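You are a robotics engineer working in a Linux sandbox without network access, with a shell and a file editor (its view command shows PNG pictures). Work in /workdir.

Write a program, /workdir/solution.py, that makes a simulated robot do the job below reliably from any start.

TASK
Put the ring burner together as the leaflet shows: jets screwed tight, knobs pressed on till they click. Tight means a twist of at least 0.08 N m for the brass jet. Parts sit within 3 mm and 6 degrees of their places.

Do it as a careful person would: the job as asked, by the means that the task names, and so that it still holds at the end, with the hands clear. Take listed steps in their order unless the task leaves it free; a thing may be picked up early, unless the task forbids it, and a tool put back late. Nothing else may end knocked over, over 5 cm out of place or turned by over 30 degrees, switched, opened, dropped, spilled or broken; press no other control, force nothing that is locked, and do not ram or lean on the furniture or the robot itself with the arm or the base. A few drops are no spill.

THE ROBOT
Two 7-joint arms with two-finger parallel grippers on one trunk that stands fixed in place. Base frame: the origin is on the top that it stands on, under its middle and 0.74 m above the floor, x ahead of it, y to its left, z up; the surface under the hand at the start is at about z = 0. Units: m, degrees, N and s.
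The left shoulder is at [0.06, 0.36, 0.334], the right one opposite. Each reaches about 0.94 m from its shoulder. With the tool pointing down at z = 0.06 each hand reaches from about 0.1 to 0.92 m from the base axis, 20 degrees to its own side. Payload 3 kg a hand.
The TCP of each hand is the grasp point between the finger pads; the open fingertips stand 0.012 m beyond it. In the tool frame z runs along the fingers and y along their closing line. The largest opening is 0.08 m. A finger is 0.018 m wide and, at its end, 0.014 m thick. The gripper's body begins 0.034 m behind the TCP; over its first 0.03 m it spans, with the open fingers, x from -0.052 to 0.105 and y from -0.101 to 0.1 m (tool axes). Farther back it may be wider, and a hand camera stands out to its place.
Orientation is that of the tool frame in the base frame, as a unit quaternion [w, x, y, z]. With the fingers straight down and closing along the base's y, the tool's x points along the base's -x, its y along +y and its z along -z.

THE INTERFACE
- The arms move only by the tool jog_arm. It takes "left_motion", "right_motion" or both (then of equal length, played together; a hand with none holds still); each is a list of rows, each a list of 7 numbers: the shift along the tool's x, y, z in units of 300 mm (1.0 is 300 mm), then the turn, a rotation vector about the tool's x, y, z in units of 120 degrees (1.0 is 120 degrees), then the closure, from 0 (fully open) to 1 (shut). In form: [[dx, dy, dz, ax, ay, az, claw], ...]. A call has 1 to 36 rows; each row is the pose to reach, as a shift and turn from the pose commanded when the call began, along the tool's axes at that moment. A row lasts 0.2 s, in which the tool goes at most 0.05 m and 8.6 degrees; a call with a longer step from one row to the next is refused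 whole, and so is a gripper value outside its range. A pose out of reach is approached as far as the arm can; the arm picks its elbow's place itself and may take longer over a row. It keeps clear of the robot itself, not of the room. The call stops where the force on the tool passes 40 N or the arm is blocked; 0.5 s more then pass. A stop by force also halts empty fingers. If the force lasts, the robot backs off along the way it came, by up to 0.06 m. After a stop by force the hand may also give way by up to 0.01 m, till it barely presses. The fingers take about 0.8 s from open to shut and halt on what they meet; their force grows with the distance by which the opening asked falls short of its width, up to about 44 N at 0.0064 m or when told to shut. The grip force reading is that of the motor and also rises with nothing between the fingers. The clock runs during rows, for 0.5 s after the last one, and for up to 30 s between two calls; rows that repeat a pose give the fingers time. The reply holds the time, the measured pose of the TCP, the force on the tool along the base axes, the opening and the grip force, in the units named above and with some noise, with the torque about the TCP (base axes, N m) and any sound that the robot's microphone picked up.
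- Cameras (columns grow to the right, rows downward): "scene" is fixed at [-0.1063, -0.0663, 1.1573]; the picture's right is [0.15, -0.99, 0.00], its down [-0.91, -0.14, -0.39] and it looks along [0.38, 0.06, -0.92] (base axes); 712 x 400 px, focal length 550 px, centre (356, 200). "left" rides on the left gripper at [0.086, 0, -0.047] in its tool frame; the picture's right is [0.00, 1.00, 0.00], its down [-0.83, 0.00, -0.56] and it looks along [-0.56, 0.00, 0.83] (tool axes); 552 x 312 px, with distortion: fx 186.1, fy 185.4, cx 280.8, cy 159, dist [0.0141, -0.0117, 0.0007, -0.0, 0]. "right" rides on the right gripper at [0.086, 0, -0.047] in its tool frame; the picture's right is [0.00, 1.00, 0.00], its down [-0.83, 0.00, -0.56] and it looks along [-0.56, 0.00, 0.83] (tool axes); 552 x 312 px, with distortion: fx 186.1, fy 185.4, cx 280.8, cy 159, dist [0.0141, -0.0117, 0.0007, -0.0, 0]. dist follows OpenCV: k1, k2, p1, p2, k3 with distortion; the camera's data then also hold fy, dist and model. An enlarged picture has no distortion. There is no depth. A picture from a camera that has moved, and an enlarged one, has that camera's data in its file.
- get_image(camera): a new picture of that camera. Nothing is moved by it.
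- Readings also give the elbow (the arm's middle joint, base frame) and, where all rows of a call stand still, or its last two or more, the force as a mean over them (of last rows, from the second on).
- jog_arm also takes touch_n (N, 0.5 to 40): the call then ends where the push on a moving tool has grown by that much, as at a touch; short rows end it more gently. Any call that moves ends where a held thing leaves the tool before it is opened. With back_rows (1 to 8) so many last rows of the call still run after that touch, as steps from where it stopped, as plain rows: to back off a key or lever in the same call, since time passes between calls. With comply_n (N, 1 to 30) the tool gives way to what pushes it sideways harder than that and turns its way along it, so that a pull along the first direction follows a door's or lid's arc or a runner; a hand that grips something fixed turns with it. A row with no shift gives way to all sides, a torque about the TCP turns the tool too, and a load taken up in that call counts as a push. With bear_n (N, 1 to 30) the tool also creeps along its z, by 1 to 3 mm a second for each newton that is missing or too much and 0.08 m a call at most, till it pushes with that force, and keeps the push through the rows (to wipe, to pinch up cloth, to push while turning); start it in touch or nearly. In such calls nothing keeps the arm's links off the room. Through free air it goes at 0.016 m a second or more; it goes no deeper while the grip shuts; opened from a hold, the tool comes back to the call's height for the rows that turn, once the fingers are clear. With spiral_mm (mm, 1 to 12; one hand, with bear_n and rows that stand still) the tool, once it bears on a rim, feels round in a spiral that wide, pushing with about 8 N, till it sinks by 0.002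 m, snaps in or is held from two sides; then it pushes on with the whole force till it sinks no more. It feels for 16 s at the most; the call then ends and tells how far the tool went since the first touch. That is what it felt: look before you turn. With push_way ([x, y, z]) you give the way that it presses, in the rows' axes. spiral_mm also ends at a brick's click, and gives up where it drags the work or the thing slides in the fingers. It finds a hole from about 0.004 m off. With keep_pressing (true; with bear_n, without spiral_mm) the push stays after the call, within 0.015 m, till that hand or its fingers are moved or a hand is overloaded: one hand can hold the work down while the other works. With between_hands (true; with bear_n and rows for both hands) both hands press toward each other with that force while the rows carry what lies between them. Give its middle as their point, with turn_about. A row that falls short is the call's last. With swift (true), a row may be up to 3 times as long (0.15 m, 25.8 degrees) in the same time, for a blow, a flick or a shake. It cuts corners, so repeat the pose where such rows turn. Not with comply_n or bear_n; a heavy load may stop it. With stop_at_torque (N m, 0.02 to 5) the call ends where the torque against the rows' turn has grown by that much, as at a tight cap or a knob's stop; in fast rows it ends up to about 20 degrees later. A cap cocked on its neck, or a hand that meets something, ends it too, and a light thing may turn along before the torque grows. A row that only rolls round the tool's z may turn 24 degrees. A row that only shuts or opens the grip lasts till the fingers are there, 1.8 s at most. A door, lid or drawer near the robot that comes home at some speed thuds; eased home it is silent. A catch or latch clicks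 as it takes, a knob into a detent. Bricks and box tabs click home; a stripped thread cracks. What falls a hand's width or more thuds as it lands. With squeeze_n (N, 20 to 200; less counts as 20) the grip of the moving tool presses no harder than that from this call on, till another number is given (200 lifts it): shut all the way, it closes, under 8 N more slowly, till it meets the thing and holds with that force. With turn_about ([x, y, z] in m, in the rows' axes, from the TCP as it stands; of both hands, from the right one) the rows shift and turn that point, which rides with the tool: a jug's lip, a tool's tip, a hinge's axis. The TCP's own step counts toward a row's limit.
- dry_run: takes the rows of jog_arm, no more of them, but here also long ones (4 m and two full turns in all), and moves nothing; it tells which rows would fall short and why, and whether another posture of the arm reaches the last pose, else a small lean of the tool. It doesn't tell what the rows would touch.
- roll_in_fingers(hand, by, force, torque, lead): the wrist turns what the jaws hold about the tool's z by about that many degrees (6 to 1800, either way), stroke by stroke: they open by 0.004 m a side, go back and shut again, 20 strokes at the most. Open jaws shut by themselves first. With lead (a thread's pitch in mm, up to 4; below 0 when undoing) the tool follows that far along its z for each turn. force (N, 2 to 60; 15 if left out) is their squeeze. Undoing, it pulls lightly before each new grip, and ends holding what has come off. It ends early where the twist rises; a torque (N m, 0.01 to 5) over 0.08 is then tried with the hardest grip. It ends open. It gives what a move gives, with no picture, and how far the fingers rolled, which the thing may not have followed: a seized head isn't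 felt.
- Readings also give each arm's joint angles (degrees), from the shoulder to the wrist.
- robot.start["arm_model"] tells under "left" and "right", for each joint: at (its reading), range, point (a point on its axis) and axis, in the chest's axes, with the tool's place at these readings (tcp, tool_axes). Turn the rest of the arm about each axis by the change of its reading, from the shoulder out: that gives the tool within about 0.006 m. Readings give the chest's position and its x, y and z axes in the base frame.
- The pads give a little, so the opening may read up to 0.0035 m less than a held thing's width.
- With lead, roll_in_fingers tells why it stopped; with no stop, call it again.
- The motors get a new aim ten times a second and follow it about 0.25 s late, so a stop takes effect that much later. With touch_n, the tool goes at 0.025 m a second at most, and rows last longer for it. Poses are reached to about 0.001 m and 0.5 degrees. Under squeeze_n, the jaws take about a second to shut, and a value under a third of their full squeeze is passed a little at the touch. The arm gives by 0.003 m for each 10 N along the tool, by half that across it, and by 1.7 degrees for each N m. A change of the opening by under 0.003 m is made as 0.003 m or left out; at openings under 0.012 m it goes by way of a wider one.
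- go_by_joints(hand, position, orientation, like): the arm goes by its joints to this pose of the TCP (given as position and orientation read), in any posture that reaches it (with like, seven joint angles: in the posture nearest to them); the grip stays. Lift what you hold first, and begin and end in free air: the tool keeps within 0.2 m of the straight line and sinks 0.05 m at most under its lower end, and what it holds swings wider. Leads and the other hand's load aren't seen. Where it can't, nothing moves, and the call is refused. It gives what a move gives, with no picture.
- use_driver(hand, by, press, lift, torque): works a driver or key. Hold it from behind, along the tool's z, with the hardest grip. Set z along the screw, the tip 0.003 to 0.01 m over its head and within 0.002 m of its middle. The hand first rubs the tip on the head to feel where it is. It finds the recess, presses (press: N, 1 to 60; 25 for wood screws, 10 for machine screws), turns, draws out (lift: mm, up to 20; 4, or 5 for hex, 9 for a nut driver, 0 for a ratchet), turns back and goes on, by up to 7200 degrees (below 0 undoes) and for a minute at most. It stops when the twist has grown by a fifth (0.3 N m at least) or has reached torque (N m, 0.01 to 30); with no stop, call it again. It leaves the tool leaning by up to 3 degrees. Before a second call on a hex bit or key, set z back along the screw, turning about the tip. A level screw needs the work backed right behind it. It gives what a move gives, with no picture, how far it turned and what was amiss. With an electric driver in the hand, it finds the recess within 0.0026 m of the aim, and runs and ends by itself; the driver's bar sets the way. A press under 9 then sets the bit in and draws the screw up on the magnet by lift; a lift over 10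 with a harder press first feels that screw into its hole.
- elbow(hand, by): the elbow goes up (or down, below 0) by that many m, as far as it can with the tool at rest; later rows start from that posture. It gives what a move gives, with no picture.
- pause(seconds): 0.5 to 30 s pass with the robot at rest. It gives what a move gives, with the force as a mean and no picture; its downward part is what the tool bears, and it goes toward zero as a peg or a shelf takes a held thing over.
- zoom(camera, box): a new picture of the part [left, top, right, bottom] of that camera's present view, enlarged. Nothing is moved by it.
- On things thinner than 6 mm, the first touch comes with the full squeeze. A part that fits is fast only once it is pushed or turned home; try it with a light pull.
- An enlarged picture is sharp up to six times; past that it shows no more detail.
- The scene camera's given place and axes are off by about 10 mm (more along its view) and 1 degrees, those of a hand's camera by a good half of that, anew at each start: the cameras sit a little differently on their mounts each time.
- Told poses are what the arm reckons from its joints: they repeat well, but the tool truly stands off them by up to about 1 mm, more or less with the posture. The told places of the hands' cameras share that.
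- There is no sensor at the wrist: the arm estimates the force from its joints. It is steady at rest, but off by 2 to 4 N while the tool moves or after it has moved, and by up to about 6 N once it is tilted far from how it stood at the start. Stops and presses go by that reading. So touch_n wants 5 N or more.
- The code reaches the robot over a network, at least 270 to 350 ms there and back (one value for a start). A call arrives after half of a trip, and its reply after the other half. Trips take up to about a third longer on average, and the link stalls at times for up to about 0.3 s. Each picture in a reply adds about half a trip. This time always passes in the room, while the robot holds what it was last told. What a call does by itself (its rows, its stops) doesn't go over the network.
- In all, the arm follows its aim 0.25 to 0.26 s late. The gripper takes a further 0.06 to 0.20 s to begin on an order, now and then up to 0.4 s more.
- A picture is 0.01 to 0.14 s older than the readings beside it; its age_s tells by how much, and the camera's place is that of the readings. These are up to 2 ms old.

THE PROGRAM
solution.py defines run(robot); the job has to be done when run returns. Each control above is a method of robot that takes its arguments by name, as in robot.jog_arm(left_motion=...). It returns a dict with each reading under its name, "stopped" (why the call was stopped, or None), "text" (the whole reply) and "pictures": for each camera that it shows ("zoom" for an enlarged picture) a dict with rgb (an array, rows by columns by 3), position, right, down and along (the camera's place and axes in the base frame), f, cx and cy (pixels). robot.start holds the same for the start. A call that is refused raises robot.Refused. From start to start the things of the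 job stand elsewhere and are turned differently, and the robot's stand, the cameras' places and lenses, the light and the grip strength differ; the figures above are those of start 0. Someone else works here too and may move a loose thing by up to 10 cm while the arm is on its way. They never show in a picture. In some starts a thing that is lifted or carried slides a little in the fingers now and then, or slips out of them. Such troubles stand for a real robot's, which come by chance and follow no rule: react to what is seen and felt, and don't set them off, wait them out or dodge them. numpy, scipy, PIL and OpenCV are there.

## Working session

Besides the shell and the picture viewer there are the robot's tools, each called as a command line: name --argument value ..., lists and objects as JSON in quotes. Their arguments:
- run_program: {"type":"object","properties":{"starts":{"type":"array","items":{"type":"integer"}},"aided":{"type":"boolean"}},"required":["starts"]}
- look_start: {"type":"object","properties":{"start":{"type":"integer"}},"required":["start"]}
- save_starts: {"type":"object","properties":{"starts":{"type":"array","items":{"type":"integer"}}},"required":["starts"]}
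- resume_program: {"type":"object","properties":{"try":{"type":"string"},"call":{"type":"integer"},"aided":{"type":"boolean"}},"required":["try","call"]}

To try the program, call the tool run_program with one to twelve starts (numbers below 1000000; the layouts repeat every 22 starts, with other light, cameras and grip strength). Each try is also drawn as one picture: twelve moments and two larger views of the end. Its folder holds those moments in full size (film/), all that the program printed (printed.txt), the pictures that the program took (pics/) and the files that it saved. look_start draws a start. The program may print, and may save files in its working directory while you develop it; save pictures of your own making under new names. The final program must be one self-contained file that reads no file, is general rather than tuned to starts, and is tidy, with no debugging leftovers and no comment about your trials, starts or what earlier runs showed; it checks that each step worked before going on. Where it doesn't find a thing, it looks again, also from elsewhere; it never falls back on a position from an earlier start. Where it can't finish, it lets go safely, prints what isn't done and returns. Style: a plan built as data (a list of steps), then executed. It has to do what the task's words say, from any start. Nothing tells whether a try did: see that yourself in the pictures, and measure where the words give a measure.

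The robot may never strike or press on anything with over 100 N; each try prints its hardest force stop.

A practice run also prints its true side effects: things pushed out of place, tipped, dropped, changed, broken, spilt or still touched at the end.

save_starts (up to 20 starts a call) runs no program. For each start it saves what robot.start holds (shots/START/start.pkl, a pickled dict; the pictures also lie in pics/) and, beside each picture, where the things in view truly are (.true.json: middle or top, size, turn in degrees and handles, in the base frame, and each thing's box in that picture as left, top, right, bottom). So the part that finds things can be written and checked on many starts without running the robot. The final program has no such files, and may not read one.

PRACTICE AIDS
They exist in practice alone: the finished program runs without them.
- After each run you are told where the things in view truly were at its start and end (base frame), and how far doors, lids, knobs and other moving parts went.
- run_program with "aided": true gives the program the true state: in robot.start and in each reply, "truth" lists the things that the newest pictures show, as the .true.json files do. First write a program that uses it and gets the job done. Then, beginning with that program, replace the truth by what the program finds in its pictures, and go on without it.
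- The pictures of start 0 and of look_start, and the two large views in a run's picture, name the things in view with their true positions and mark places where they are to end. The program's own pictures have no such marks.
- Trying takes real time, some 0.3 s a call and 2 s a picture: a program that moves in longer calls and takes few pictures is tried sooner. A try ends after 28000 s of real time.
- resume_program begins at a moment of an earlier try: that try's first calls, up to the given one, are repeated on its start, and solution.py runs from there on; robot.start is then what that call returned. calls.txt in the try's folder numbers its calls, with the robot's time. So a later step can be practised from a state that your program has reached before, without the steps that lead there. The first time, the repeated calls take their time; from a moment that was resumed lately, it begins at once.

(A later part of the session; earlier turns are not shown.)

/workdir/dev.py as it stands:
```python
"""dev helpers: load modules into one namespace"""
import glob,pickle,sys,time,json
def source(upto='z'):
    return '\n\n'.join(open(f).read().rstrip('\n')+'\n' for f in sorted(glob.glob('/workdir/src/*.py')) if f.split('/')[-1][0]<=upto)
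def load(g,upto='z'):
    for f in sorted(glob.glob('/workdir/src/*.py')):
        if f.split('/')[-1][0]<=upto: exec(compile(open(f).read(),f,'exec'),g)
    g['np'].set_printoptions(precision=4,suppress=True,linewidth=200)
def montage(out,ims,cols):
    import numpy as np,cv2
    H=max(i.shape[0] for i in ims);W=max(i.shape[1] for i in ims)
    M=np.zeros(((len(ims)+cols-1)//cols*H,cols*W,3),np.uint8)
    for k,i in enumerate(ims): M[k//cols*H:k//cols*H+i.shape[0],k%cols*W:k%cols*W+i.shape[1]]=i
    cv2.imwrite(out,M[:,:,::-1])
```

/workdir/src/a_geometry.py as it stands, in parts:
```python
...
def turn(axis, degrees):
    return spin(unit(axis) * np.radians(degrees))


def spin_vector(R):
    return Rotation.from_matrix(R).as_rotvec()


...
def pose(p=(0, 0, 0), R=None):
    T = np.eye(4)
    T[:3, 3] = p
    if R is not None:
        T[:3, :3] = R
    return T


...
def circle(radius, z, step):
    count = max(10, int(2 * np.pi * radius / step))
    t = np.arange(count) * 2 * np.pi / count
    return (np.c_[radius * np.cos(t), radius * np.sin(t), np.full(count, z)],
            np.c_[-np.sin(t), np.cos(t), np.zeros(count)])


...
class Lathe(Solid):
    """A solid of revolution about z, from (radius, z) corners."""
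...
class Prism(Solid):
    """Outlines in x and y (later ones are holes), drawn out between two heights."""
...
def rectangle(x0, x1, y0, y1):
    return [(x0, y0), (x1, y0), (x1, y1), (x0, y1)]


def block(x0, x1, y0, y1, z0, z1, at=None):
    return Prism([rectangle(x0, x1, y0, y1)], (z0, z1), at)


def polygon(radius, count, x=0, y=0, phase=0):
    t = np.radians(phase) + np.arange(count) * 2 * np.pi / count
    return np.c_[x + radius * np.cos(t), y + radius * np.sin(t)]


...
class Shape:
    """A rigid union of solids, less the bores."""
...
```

View /workdir/tmp/a.png

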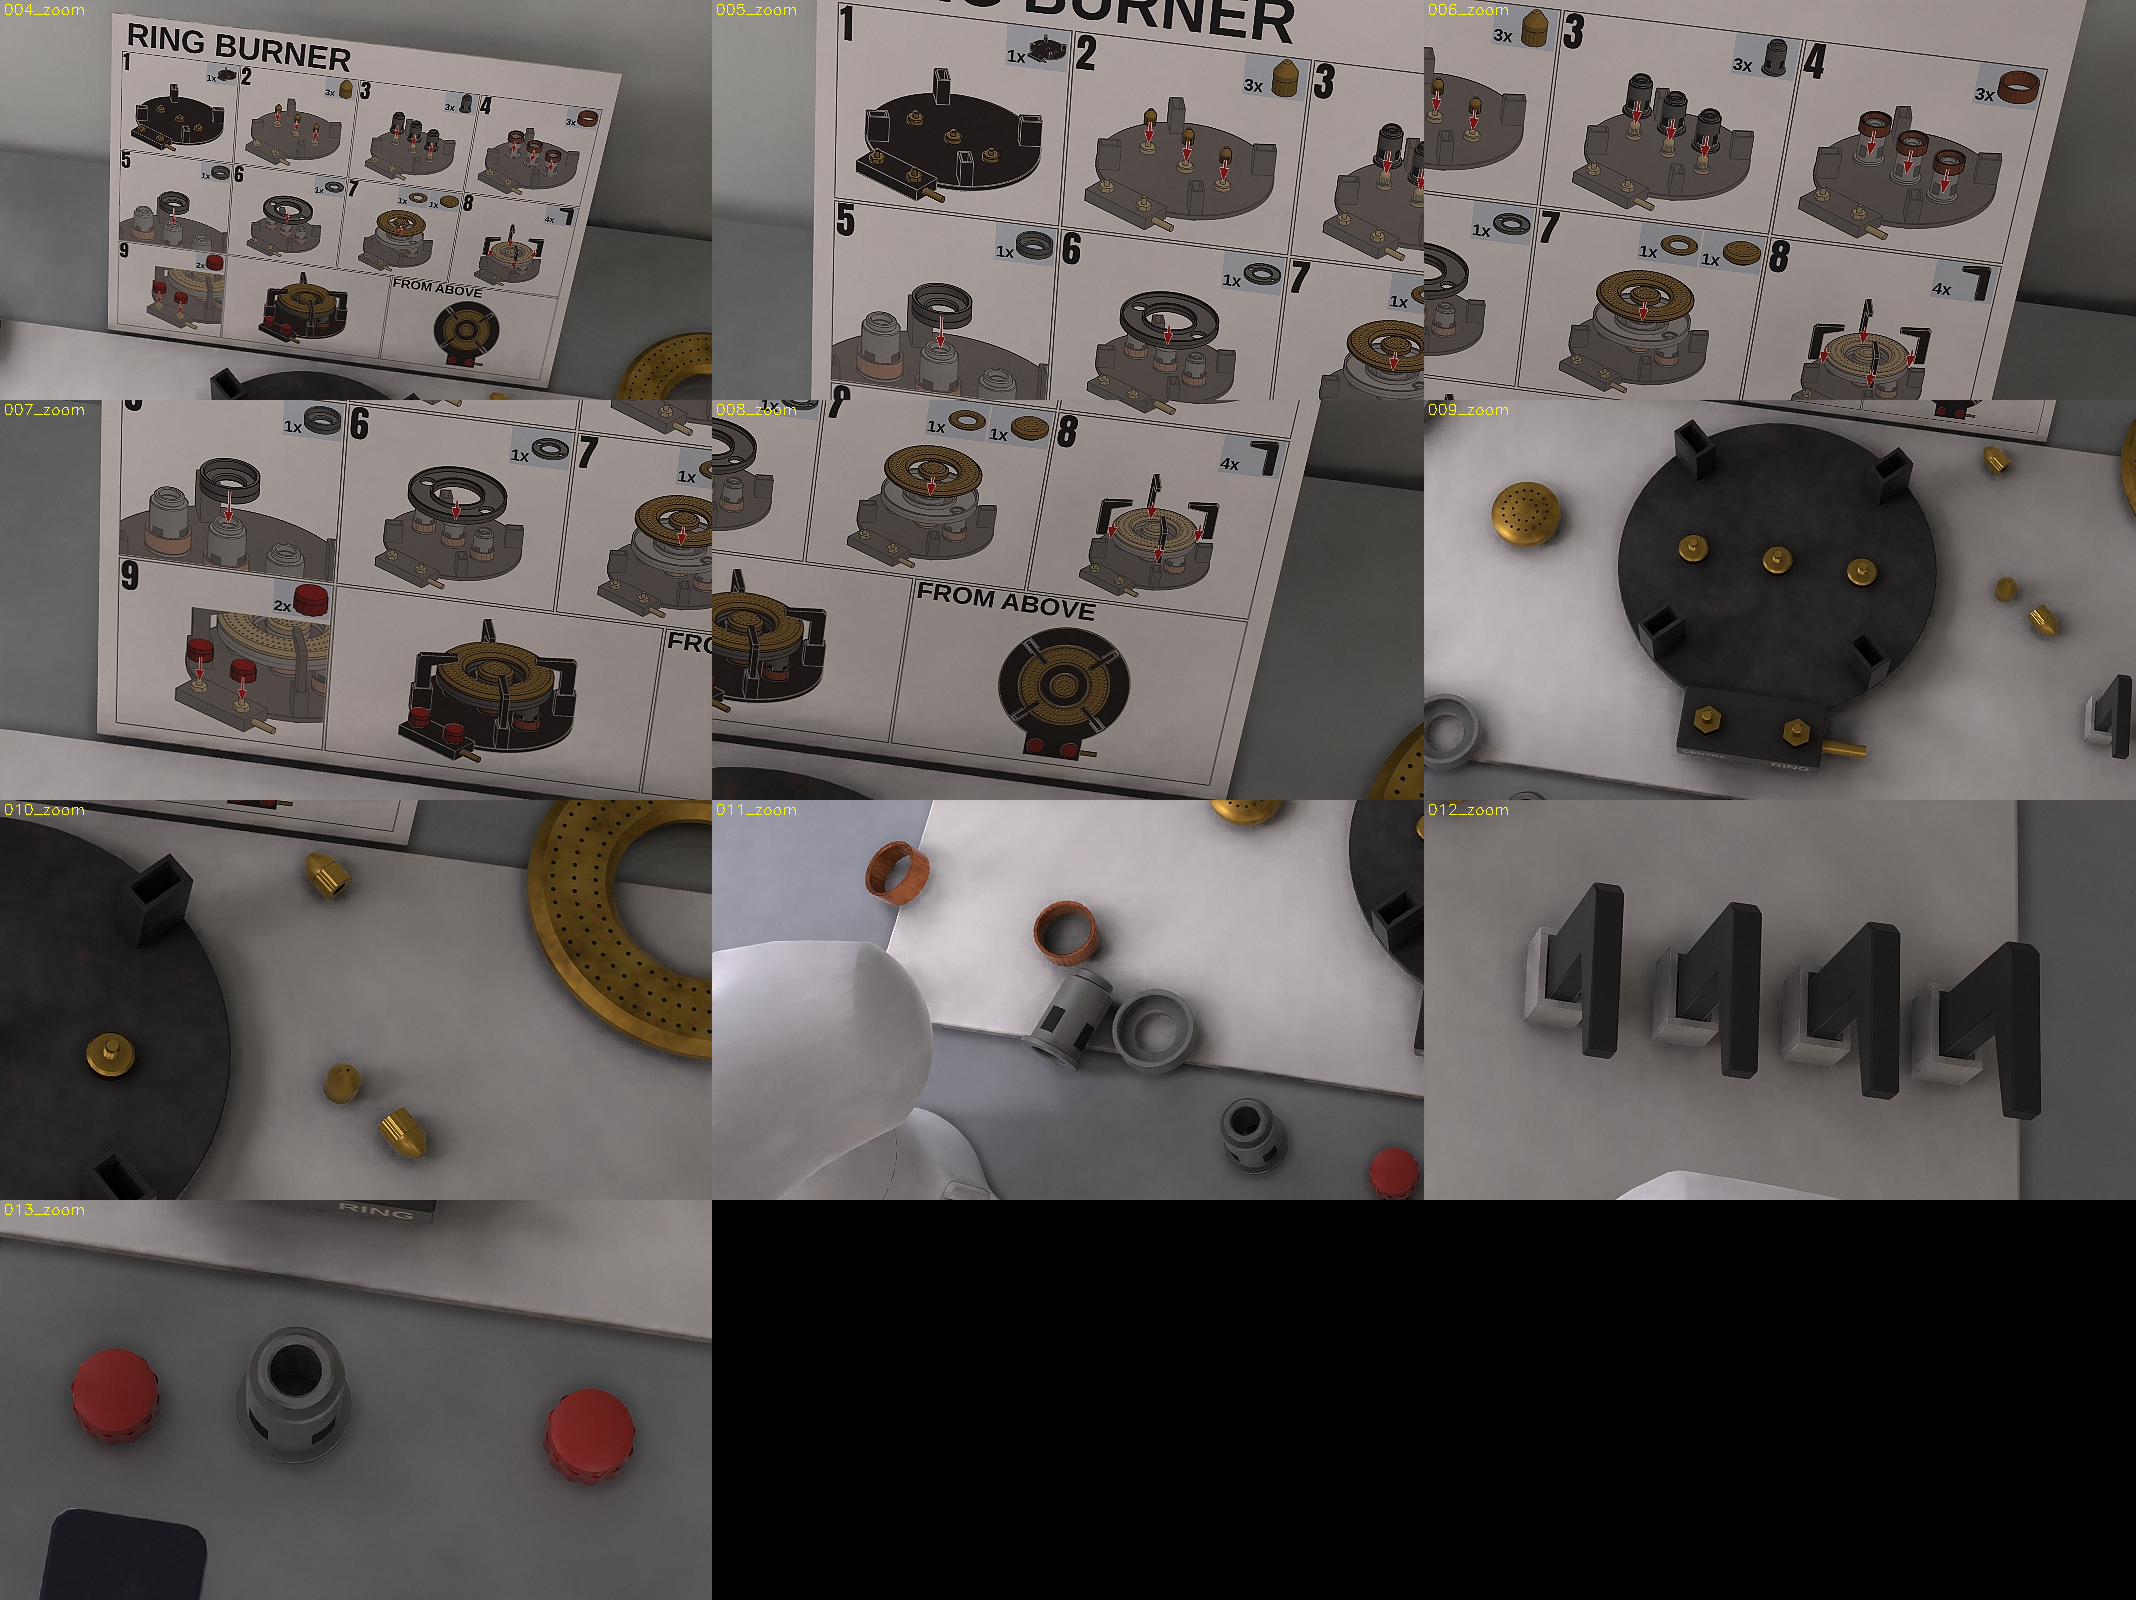

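View /workdir/tmp/b.png

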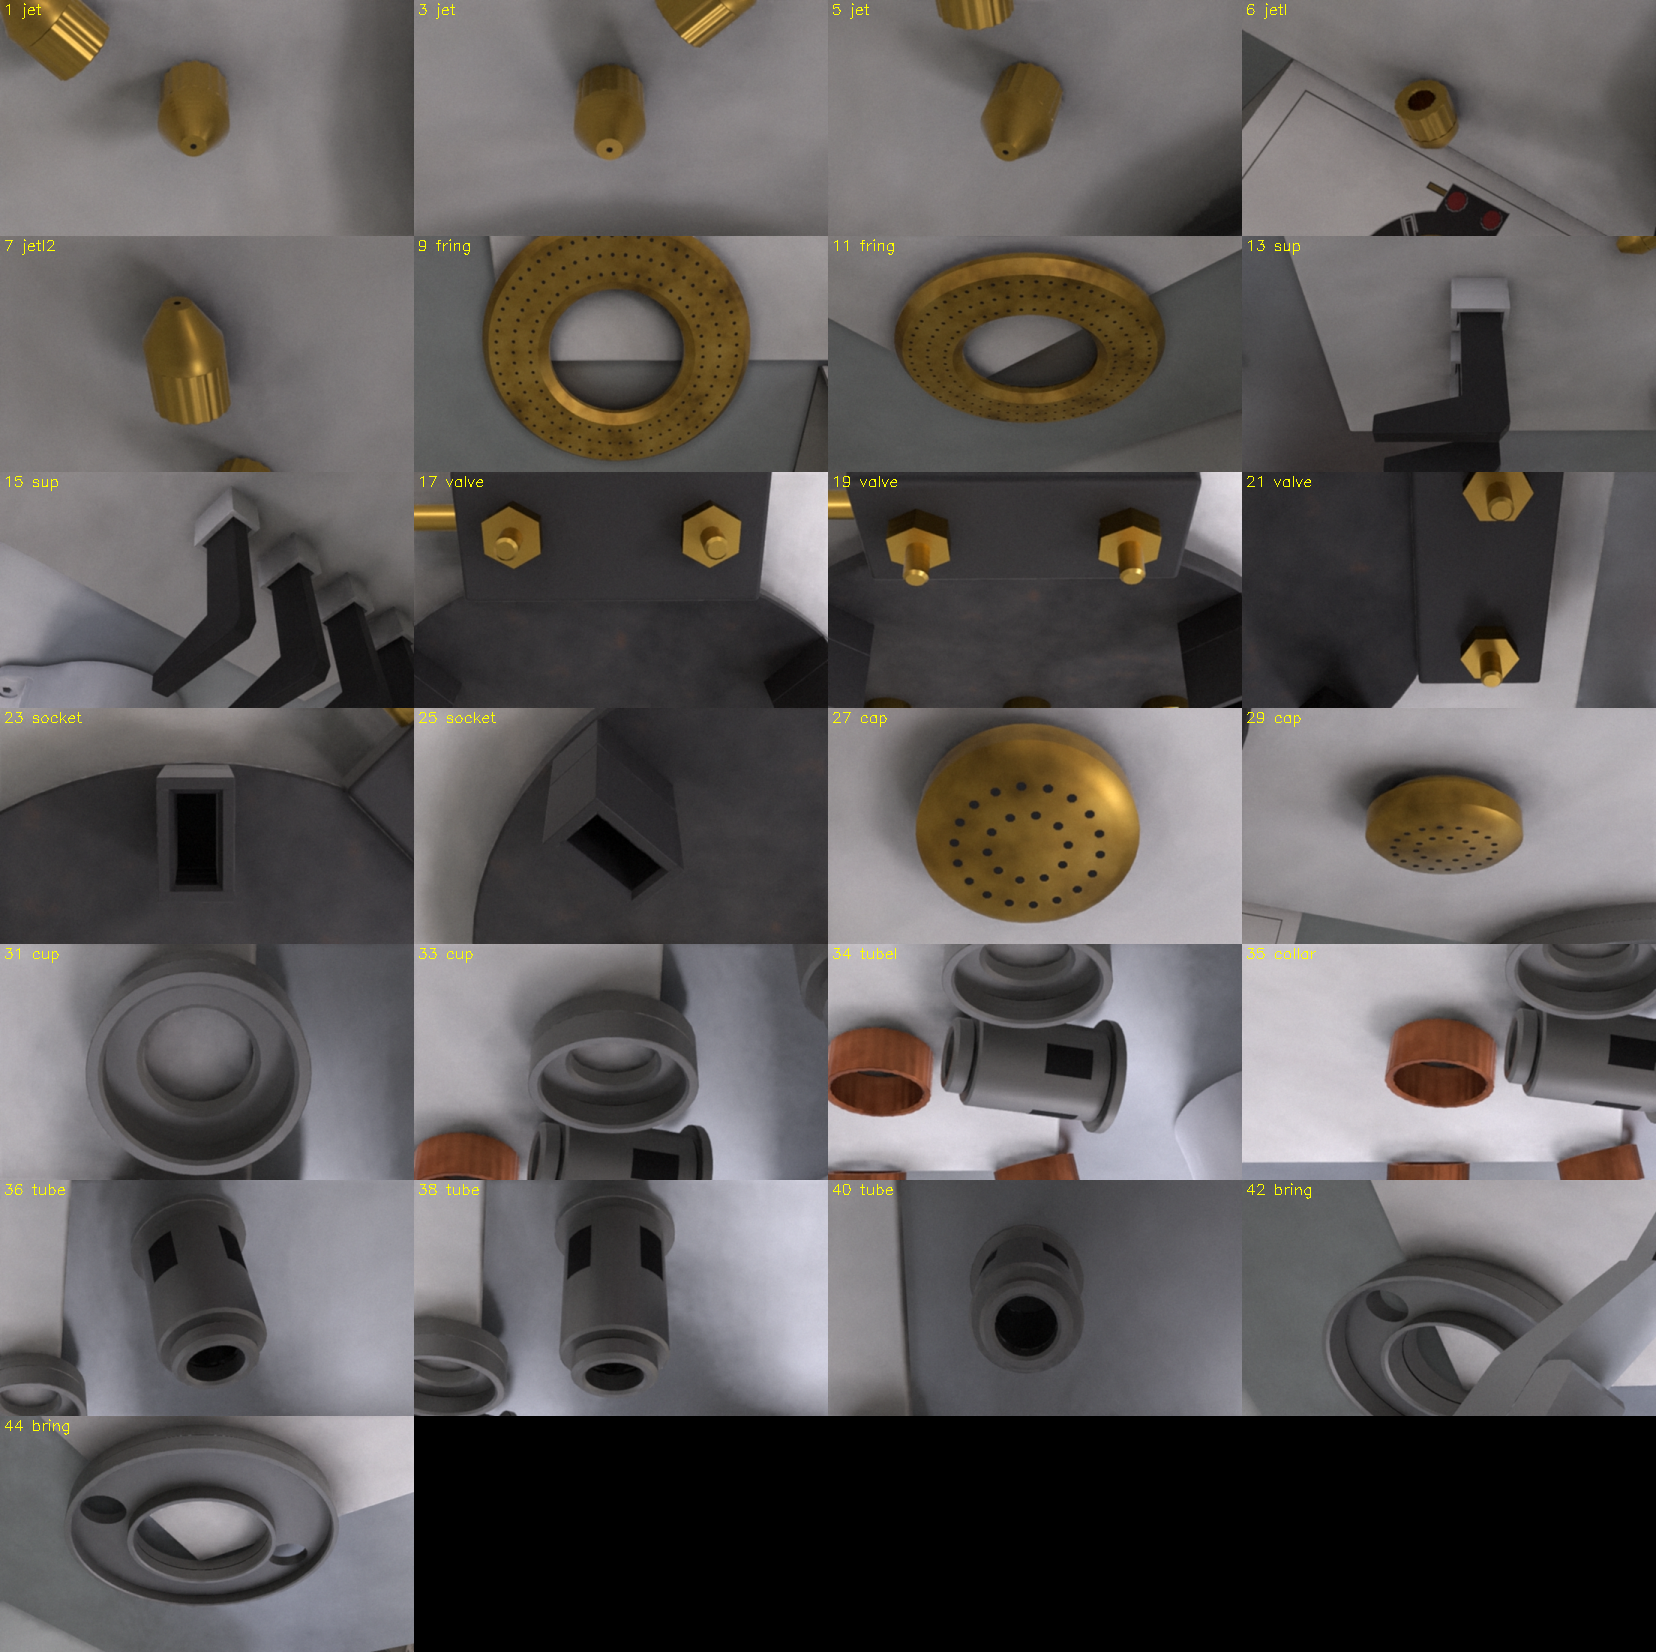

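```bash
cd /workdir && cat > src/b_shapes.py <<'E'
# ---------------------------------------------------------------- the parts (mm, standing on z = 0)

STUDS = [(0, 0), (0, -68), (0, 68)]
STEMS = [(-143, -34), (-143, 34)]
SOCKETS = [mm(R=turn(Z, bearing)) @ mm(112.7) for bearing in (45, -45, 135, -135)]
ON_EDGE = mm(R=turn(X, 90))


def lathe(*profile, step=1.5):
    return Shape([Lathe(profile)], step=step)


FRAME = Shape(
    [Lathe([(0, 10), (128, 10), (128, 20), (0, 20)]), block(-165, -118, -53, 53, 0, 29)]
    + [Lathe([(0, 20), (12, 20), (12, 26), (10.5, 27.5), (3.8, 27.5), (3.8, 36.3), (0, 36.3)], mm(*at))
       for at in STUDS]
    + [Prism([polygon(12, 6)], (29, 34.5), mm(*at)) for at in STEMS]
    + [Lathe([(0, 34.5), (4, 34.5), (4, 46), (3, 47), (0, 47)], mm(*at)) for at in STEMS]
    + [Prism([rectangle(-15.3, 15.3, -9.3, 9.3), rectangle(-12.2, 12.2, -6.5, 6.5)], (20, 62), at)
       for at in SOCKETS]
    + [Lathe([(0, 53), (5, 53), (5, 85), (0, 85)], mm(-143, 0, 17) @ ON_EDGE)])

JET = lathe((4.5, 0), (8.4, 0), (8.4, 14), (3, 24), (0, 24), (0, 10), (4.5, 10), step=0.8)
TUBE = lathe((12.5, 0), (22, 0), (22, 3.2), (18, 3.2), (18, 55.3), (17.3, 56), (14, 56), (14, 61.6),
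             (12.6, 63), (9.2, 63), (9.2, 40), (12.5, 36))
COLLAR = lathe((19, 0), (21.8, 0), (21.8, 18), (19, 18))
CUP = lathe((14.6, 0), (28, 0), (28, 17.5), (24.5, 17.5), (24, 16.5), (24, 7), (16, 7), (14.6, 5.5))
CAP = lathe((0, 0), (22, 0), (23, 1), (23, 5), (28, 5), (28, 13), (21.7, 18), (0, 18))
KNOB = lathe((4, 0), (16.4, 0), (16.4, 13), (15.4, 13), (15.4, 19.4), (0, 21.5), (0, 12), (4, 12))
BURNER_RING = Shape(
    [Lathe([(46.7, 0), (90, 0), (90, 18), (86.5, 18), (86.5, 8), (50, 8), (50, 18), (46.7, 18)])],
    [Lathe([(0, -9), (14.6, -9), (14.6, 0), (14.6, 8), (14.6, 19), (0, 19)], mm(0, y)) for y in (-68, 68)], step=3)
FLAME_RING = lathe((50.5, 0), (86, 0), (86, 6), (89.7, 6), (89.7, 10), (83.8, 16), (51.9, 16), (44, 10),
                   (44, 6), (50.5, 6), step=3)
SUPPORT = Shape([Prism([[(-10.5, 0), (10.5, 0), (10.5, 87), (5.5, 92), (-52.5, 92), (-52.5, 82), (-10.5, 73)]],
                       (-5, 5), ON_EDGE)])
HOLDER = Shape([Prism([rectangle(-15.5, 15.5, -9.5, 9.5), rectangle(-11.5, 11.5, -6, 6)], (0, 22))])

# ---------------------------------------------------------------- the hand (mm, tool frame)

SIDEWAYS = mm(R=np.c_[Y, Z, X])
FINGER = Shape([Prism([[(0, 12), (13, 12), (15, 9), (15, -4), (26, -23), (26, -34), (0, -34)]], (-9, 9), SIDEWAYS)])
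PALM = Shape([Prism([[(-20, -34), (20, -34), (32, -70), (32, -100), (-32, -100), (-32, -70)]], (-102, 102), ON_EDGE),
              Prism([[(-26, -41), (-45, -41), (-52, -48), (-52, -86), (-26, -86)]], (-21, 21), ON_EDGE),
              Prism([[(66, -60), (90, -46), (99, -52), (105, -62), (75, -90), (30, -100), (30, -86)]],
                    (-14, 14), ON_EDGE)], step=5)
CAMERA = mm(86, 0, -47, np.c_[Y, (-0.8269, 0, -0.5624), (-0.5624, 0, 0.8269)])


def finger_places(gap):
    return [pose(side * gap / 2 * Y, turn(Z, 90 - 90 * side)) for side in (1, -1)]
E
python - <<'E'
import sys; sys.path.insert(0,'/workdir')
import dev,pickle; dev.load(globals(),'b')
for s in (0,1,2,13,19,25,39):
    d=pickle.load(open(f'shots/{s}/start.pkl','rb'))
    m=d['arm_model']['right']
    print(s,d['chest position'],d['chest axes'],m['point'][:2],m['axis'][0],d['arm_model']['left']['point'][:2],d['arm_model']['left']['axis'][0])
print(d.keys()); print(m)
E
```

```text
0 [0.0002, 0.0001, 0.3342] [[1.0, 0.0004, 0.0], [-0.0004, 1.0, 0.0], [0.0, 0.0, 1.0]] [[0.06, -0.36, 0.0], [0.06, -0.36, 0.0]] [0.0, 0.0, 1.0] [[0.06, 0.36, 0.0], [0.06, 0.36, 0.0]] [0.0, 0.0, -1.0]
1 [-0.0001, -0.0, 0.3339] [[1.0, 0.0004, 0.0], [-0.0004, 1.0, 0.0], [0.0, 0.0, 1.0]] [[0.06, -0.36, 0.0], [0.06, -0.36, 0.0]] [0.0, 0.0, 1.0] [[0.06, 0.36, 0.0], [0.06, 0.36, 0.0]] [0.0, 0.0, -1.0]
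2 [-0.0, 0.0002, 0.3339] [[1.0, 0.0004, 0.0], [-0.0004, 1.0, 0.0], [0.0, 0.0, 1.0]] [[0.06, -0.36, 0.0], [0.06, -0.36, 0.0]] [0.0, 0.0, 1.0] [[0.06, 0.36, 0.0], [0.06, 0.36, 0.0]] [0.0, 0.0, -1.0]
13 [-0.0001, -0.0002, 0.334] [[1.0, 0.0004, 0.0], [-0.0004, 1.0, 0.0], [0.0, 0.0, 1.0]] [[0.06, -0.36, 0.0], [0.06, -0.36, 0.0]] [0.0, 0.0, 1.0] [[0.06, 0.36, 0.0], [0.06, 0.36, 0.0]] [0.0, 0.0, -1.0]
19 [-0.0001, -0.0001, 0.334] [[1.0, 0.0, 0.0], [0.0, 1.0, 0.0], [0.0, 0.0, 1.0]] [[0.06, -0.36, 0.0], [0.06, -0.36, 0.0]] [0.0, 0.0, 1.0] [[0.06, 0.36, 0.0], [0.06, 0.36, 0.0]] [0.0, 0.0, -1.0]
25 [-0.0, 0.0002, 0.3341] [[1.0, 0.0, 0.0], [0.0, 1.0, 0.0], [0.0, 0.0, 1.0]] [[0.06, -0.36, 0.0], [0.06, -0.36, 0.0]] [0.0, 0.0, 1.0] [[0.06, 0.36, 0.0], [0.06, 0.36, 0.0]] [0.0, 0.0, -1.0]
39 [-0.0002, 0.0001, 0.3339] [[1.0, 0.0004, 0.0], [-0.0004, 1.0, 0.0], [0.0, 0.0, 1.0]] [[0.06, -0.36, 0.0], [0.06, -0.36, 0.0]] [0.0, 0.0, 1.0] [[0.06, 0.36, 0.0], [0.06, 0.36, 0.0]] [0.0, 0.0, -1.0]
dict_keys(['stopped', 'text', 'time', 'left_position', 'left_orientation', 'left_contact_force', 'left_ft_torque', 'left_finger_gap', 'left_gripper_force', 'left_joint angles', 'left_elbow', 'right_position', 'right_orientation', 'right_contact_force', 'right_ft_torque', 'right_finger_gap', 'right_gripper_force', 'right_joint angles', 'right_elbow', 'chest position', 'chest axes', 'pictures', 'arm_model'])
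{'at': [-7.75, -22.31, 0.08, 146.16, 0.02, 56.15, -7.69], 'range': [[-164.0, 164.0], [-99.0, 99.0], [-164.0, 164.0], [6.0, 174.0], [-164.0, 164.0], [-33.0, 179.0], [-209.0, 119.0]], 'point': [[0.06, -0.36, 0.0], [0.06, -0.36, 0.0], [-0.0589, -0.3438, 0.2924], [0.0168, -0.354, 0.3237], [0.3784, -0.4028, 0.1783], [0.3784, -0.4028, 0.1783], [0.4656, -0.4146, 0.0713]], 'axis': [[0.0, 0.0, 1.0], [0.1348, 0.9909, 0.0], [-0.3761, 0.0512, 0.9252], [0.1335, 0.991, -0.0005], [0.823, -0.1112, -0.557], [0.1337, 0.991, -0.0002], [0.0, -0.0002, -1.0]], 'slides': [False, False, False, False, False, False, False], 'tcp': [0.4656, -0.4146, -0.0287], 'tool_axes': [[-1.0, -0.0001, 0.0], [-0.0001, 1.0, -0.0002], [0.0, -0.0002, -1.0]]}
```

```bash
cd /workdir && cat > src/c_kinematics.py <<'E'
# ---------------------------------------------------------------- kinematics

JOINT_OFFSETS = np.array([(0, 0, 0), (0, 0, 0), (0, 0, 0), (82.5, 0, 316), (-82.5, 0, 384), (0, 0, 0),
                          (-88, 0, 0)]) * MM
TOOL_LENGTH = 207 * MM
# Rods that cover the arm: link (-1 is the foot), both ends and radius in mm, number of balls.
RODS = [(-1, (0, 0, -290), (0, 0, -200), 76, 3), (-1, (0, 85, -285), (0, 50, -255), 72, 2),
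        (0, (0, 0, -140), (0, -25, -70), 58, 2), (0, (0, -70, 0), (0, 70, 0), 58, 4),
        (1, (0, 25, 70), (0, 0, 220), 57, 4), (2, (55, 35, 270), (55, 35, 270), 55, 1),
        (3, (0, -58, 0), (0, 58, 0), 55, 3), (3, (-55, -35, 45), (-82.5, 0, 95), 55, 2),
        (4, (0, 0, -240), (0, 10, -190), 55, 2), (4, (0, 45, -145), (0, 85, -50), 38, 4),
        (4, (0, 0, 0), (0, 80, 0), 50, 3), (5, (-45, 0, -10), (-45, 0, -10), 52, 1),
        (6, (0, 0, -38), (0, 0, 75), 47, 4), (6, (0, -72, 140), (0, 72, 140), 38, 5),
        (6, (-32, 0, 143), (55, 0, 128), 27, 3), (6, (88, 0, 147), (88, 0, 147), 20, 1),
        (6, (0, -45, 195), (0, 45, 195), 20, 4)]
BALL_LINK, BALL_AT, BALL_RADIUS = map(np.array, zip(*[
    (link, at * MM, radius * MM) for link, a, b, radius, count in RODS for at in np.linspace(a, b, count)]))
HAND_BALLS = (BALL_LINK == 6) & (BALL_AT[:, 2] > 0.1)
BALL_PAIRS = np.nonzero((BALL_LINK[:, None] - BALL_LINK >= 4) & (BALL_LINK < 2)
                        | HAND_BALLS[:, None] & (BALL_LINK >= 2) & (BALL_LINK <= 4))
# Postures to start a search from: turn of the first joint off the target's bearing, then joints two to six.
SEEDS = [(0, 0, 0, 125, 0, 55), (0, 45, 0, 70, 0, 65)] + [
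    np.multiply(seed, (side, 1, side, 1, side, 1)) for side in (1, -1)
    for seed in [(-35, 30, 35, 125, -25, 35), (-70, 50, 60, 145, -60, 30), (0, 30, 0, 155, 150, 0),
                 (-40, 45, 35, 155, -120, 25)]]


class Linkage:
    """One arm's kinematics. Joint angles are in radians and count alike for both arms."""

    def __init__(self, model, chest):
        self.shoulder = np.array(chest) + model['point'][0]
        self.signs = np.where(np.arange(7) % 2, 1, np.sign(model['axis'][0][2]))
        self.low, self.high = np.sort(np.radians(model['range']) * self.signs[:, None], axis=1).T
        self.side = np.sign(self.shoulder[1])

    def frames(self, q):
        R = np.broadcast_to(np.eye(3), q.shape[:-1] + (3, 3))
        p = np.broadcast_to(self.shoulder, q.shape[:-1] + (3,))
        turns, places = [], []
        for joint, offset in enumerate(JOINT_OFFSETS):
            p = p + R @ offset
            a, b = (2, 0) if joint % 2 else (0, 1)
            cos, sin = np.cos(q[..., joint, None]), np.sin(q[..., joint, None])
            before, R = R, R.copy()
            R[..., a] = cos * before[..., a] + sin * before[..., b]
            R[..., b] = cos * before[..., b] - sin * before[..., a]
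            turns.append(R)
            places.append(p)
        return np.stack(turns, -3), np.stack(places, -2)

    def tool(self, q):
        R, p = self.frames(q)
        T = np.tile(np.eye(4), q.shape[:-1] + (1, 1))
        T[..., :3, :3], T[..., :3, 3] = R[..., 6, :, :], p[..., 6, :] + TOOL_LENGTH * R[..., 6, :, 2]
        return T

    def balls(self, q):
        R, p = self.frames(q)
        centres = p[..., BALL_LINK, :] + np.einsum('...bij,bj->...bi', R[..., BALL_LINK, :, :], BALL_AT)
        centres[..., BALL_LINK < 0, :] = self.shoulder + BALL_AT[BALL_LINK < 0] * (1, -self.side, 1)
        return centres

    def own_clearance(self, balls):
        a, b = BALL_PAIRS
        return (np.linalg.norm(balls[..., a, :] - balls[..., b, :], axis=-1) - BALL_RADIUS[a] - BALL_RADIUS[b]).min(-1)

    def play(self, q):
        """How far the nearest joint is from its stop, in degrees."""
        return np.degrees(np.minimum(q - self.low, self.high - q).min(-1))

    def follow(self, q, targets, rounds=6):
        """The postures nearest to q that reach the targets, and which of them do."""
        for _ in range(rounds):
            R, p = self.frames(q)
            tcp = p[:, 6] + TOOL_LENGTH * R[:, 6, :, 2]
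            axes = np.stack([R[:, joint, :, 1 if joint % 2 else 2] for joint in range(7)], 1)
            J = np.concatenate([np.cross(axes, tcp[:, None] - p), 0.2 * axes], 2)
            error = np.c_[targets[:, :3, 3] - tcp, 0.2 * spin_vector(targets[:, :3, :3] @ R[:, 6].transpose(0, 2, 1))]
            step = (J @ np.linalg.solve(J.transpose(0, 2, 1) @ J + 1e-4 * np.eye(6), error[..., None]))[..., 0]
            step /= np.maximum(1, np.abs(step).max(1, keepdims=True) / 0.4)
            q = np.clip(q + step, self.low, self.high)
        return q, np.linalg.norm(error, axis=1) < 0.5 * MM

    def trace(self, q, path):
        """The postures along a path of poses, or None where the arm can't follow it."""
        postures = [q]
        for target in path:
            q, reached = self.follow(postures[-1][None], target[None])
            if not reached[0]:
                return None
            postures.append(q[0])
        return np.array(postures)

    def postures(self, targets):
        """For each target and each seed a posture, and whether it reaches the target."""
        way = targets[:, :3, 3] - TOOL_LENGTH * targets[:, :3, 2] - self.shoulder
        q = np.tile(np.radians(np.c_[SEEDS, np.zeros(len(SEEDS))]), (len(targets), 1))
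        q[:, 0] += np.repeat(np.arctan2(way[:, 1], way[:, 0]), len(SEEDS))
        targets = np.repeat(targets, len(SEEDS), axis=0)
        rest = self.tool(q)[:, :3, :3].transpose(0, 2, 1) @ targets[:, :3, :3]
        roll = np.arctan2(rest[:, 1, 0] - rest[:, 0, 1], rest[:, 0, 0] + rest[:, 1, 1])
        middle = (self.low[6] + self.high[6]) / 2
        q[:, 6] = middle + (roll - middle + np.pi) % (2 * np.pi) - np.pi
        q, reached = self.follow(np.clip(q, self.low, self.high), targets, rounds=14)
        return q.reshape(-1, len(SEEDS), 7), reached.reshape(-1, len(SEEDS))
E
cat > tmp/t1.py <<'E'
import sys; sys.path.insert(0,'/workdir')
import dev,pickle,time; dev.load(globals(),'c')
ims=[]
for s in (1,4,13,19):
    d=pickle.load(open(f'shots/{s}/start.pkl','rb')); p=d['pictures']['scene']; im=cv2.resize(p['rgb'],None,fx=1.4,fy=1.4,interpolation=cv2.INTER_CUBIC)
    R=np.c_[p['right'],p['down'],p['along']]
    for h in('left','right'):
        L=Linkage(d['arm_model'][h],d['chest position']); q=np.radians(d[h+'_joint angles'])*L.signs
        print(h,L.tool(q)[:3,3]-d[h+'_position'],np.degrees(L.low),np.degrees(L.high),L.own_clearance(L.balls(q)))
        for c,r in zip(L.balls(q),BALL_RADIUS):
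            v=(c-p['position'])@R; u=(p['f']*v[:2]/v[2]+[p['cx'],p['cy']])*1.4
            cv2.circle(im,tuple(map(int,u)),int(1.4*r*p['f']/v[2]),(255,0,0),1)
    ims.append(im)
dev.montage('tmp/a.png',ims,2)
T=np.array([pose((x,-0.3,0.05),turn(Z,y)@np.diag([-1.,1,-1])) for x in(0.2,0.3,0.5,0.8) for y in range(0,360,15)])
t=time.time(); q,ok=L.postures(T); print(time.time()-t, ok.reshape(4,24,-1).mean(1))
E
python tmp/t1.py
```

```text
left [-0.0003 -0.0003 -0.0001] [-164.  -99. -164.    6. -164.  -33. -119.] [164.  99. 164. 174. 164. 179. 209.] 0.05890363846515005
right [-0.0004 -0.0003  0.0004] [-164.  -99. -164.    6. -164.  -33. -209.] [164.  99. 164. 174. 164. 179. 119.] 0.057044321801713246
left [-0.0001  0.0001 -0.0005] [-164.  -99. -164.    6. -164.  -33. -119.] [164.  99. 164. 174. 164. 179. 209.] 0.060189709929980725
right [ 0.0001  0.0003 -0.0001] [-164.  -99. -164.    6. -164.  -33. -209.] [164.  99. 164. 174. 164. 179. 119.] 0.055188208330723784
left [-0.0003 -0.0007  0.0003] [-164.  -99. -164.    6. -164.  -33. -119.] [164.  99. 164. 174. 164. 179. 209.] 0.06007079476704978
right [-0.0002 -0.      0.    ] [-164.  -99. -164.    6. -164.  -33. -209.] [164.  99. 164. 174. 164. 179. 119.] 0.05530854127984862
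left [-0.0006 -0.0001 -0.0003] [-164.  -99. -164.    6. -164.  -33. -119.] [164.  99. 164. 174. 164. 179. 209.] 0.05519105231023068
right [ 0.     -0.0001  0.    ] [-164.  -99. -164.    6. -164.  -33. -209.] [164.  99. 164. 174. 164. 179. 119.] 0.05518569882507181
0.0273740291595459 [[0.     0.     0.     0.     0.9583 0.     0.     0.     0.9583 0.    ]
 [0.     0.     0.875  0.9167 0.9583 0.7917 0.875  0.875  1.     0.7917]
 [0.9167 0.9167 0.9167 0.9167 0.     0.75   0.9167 0.9167 0.     0.75  ]
 [0.9167 0.9167 0.9167 0.875  0.     0.7083 0.9167 0.9167 0.     0.7083]]
```

View /workdir/tmp/a.png

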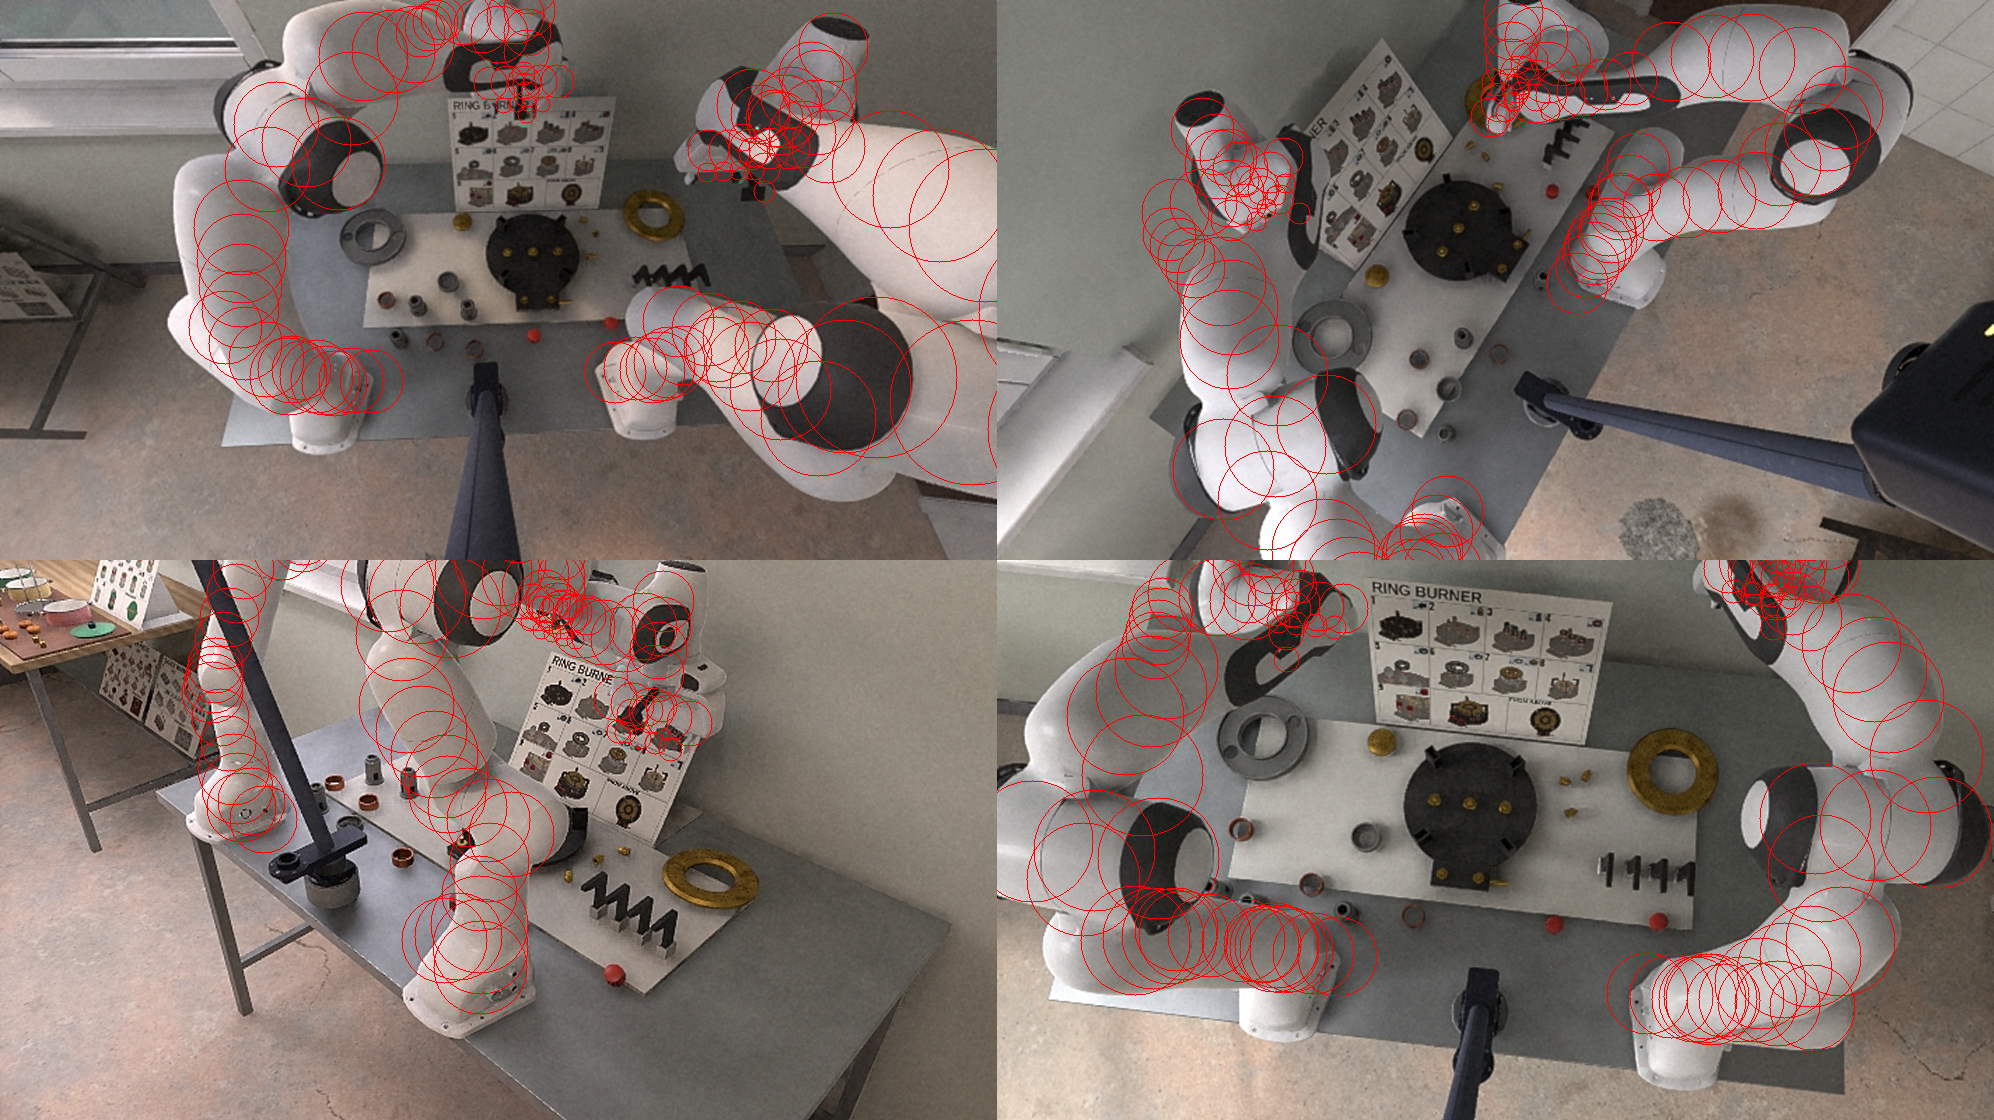

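```bash
cd /workdir && python - <<'E'
s=open('src/c_kinematics.py').read()
a=s.index('RODS = ');b=s.index('BALL_LINK, BALL_AT')
s=s[:a]+'''RODS = [(-1, (0, 0, -290), (0, 0, -210), 72, 3), (-1, (-85, 0, -290), (-50, 0, -255), 70, 2),
        (0, (0, 0, -140), (0, -25, -70), 58, 2), (0, (0, -70, 0), (0, 70, 0), 58, 4),
        (1, (0, 25, 70), (0, 0, 210), 57, 4), (2, (50, 35, 265), (50, 35, 265), 57, 1),
        (3, (0, -58, 0), (0, 58, 0), 55, 3), (3, (-50, -35, 50), (-82.5, 0, 100), 57, 2),
        (4, (0, 0, -240), (0, -10, -190), 55, 2), (4, (0, -45, -145), (0, -85, -50), 38, 4),
        (4, (0, 0, 0), (0, -80, 0), 50, 3), (5, (-45, 0, -10), (-45, 0, -10), 52, 1),
        (6, (0, 0, -42), (0, 0, 75), 47, 4), (6, (0, -72, 140), (0, 72, 140), 38, 5),
        (6, (-32, 0, 143), (55, 0, 128), 27, 3), (6, (88, 0, 147), (88, 0, 147), 20, 1),
        (6, (0, -45, 195), (0, 45, 195), 20, 4)]
'''+s[b:]
s=s.replace(" * (1, -self.side, 1)","")
open('src/c_kinematics.py','w').write(s)
E
sed -i 's/for s in (1,4,13,19)/for s in (1,13)/' tmp/t1.py; python tmp/t1.py >/dev/null; python - <<'E'
import sys; sys.path.insert(0,'/workdir')
import dev,pickle,time; dev.load(globals(),'c')
L7=pickle.load(open('runs/007_start0/log.pkl','rb')); print(L7[0].keys())
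E
cat runs/007_start0/calls.txt | head -20 | cut -c1-250
```

```text
dict_keys(['position', 'right', 'down', 'along', 'f', 'cx', 'cy', 'fy', 'dist', 'model', 'age_s', 'rgb', 'tag', 'hand', 'truth', 'tcp', 'gap'])
1 1.5 s go_by_joints
2 5.2 s go_by_joints
3 6.4 s jog_arm
4 8.6 s jog_arm
5 8.9 s get_image
6 9.4 s zoom
7 9.8 s zoom
8 13.6 s jog_arm
9 13.9 s get_image
10 14.4 s zoom
11 14.8 s zoom
12 18.4 s jog_arm
13 20.2 s jog_arm
14 22.6 s jog_arm
15 24.7 s jog_arm
16 26.9 s jog_arm
17 28.7 s pause
18 30.7 s jog_arm
19 31.0 s zoom
20 31.5 s zoom
```

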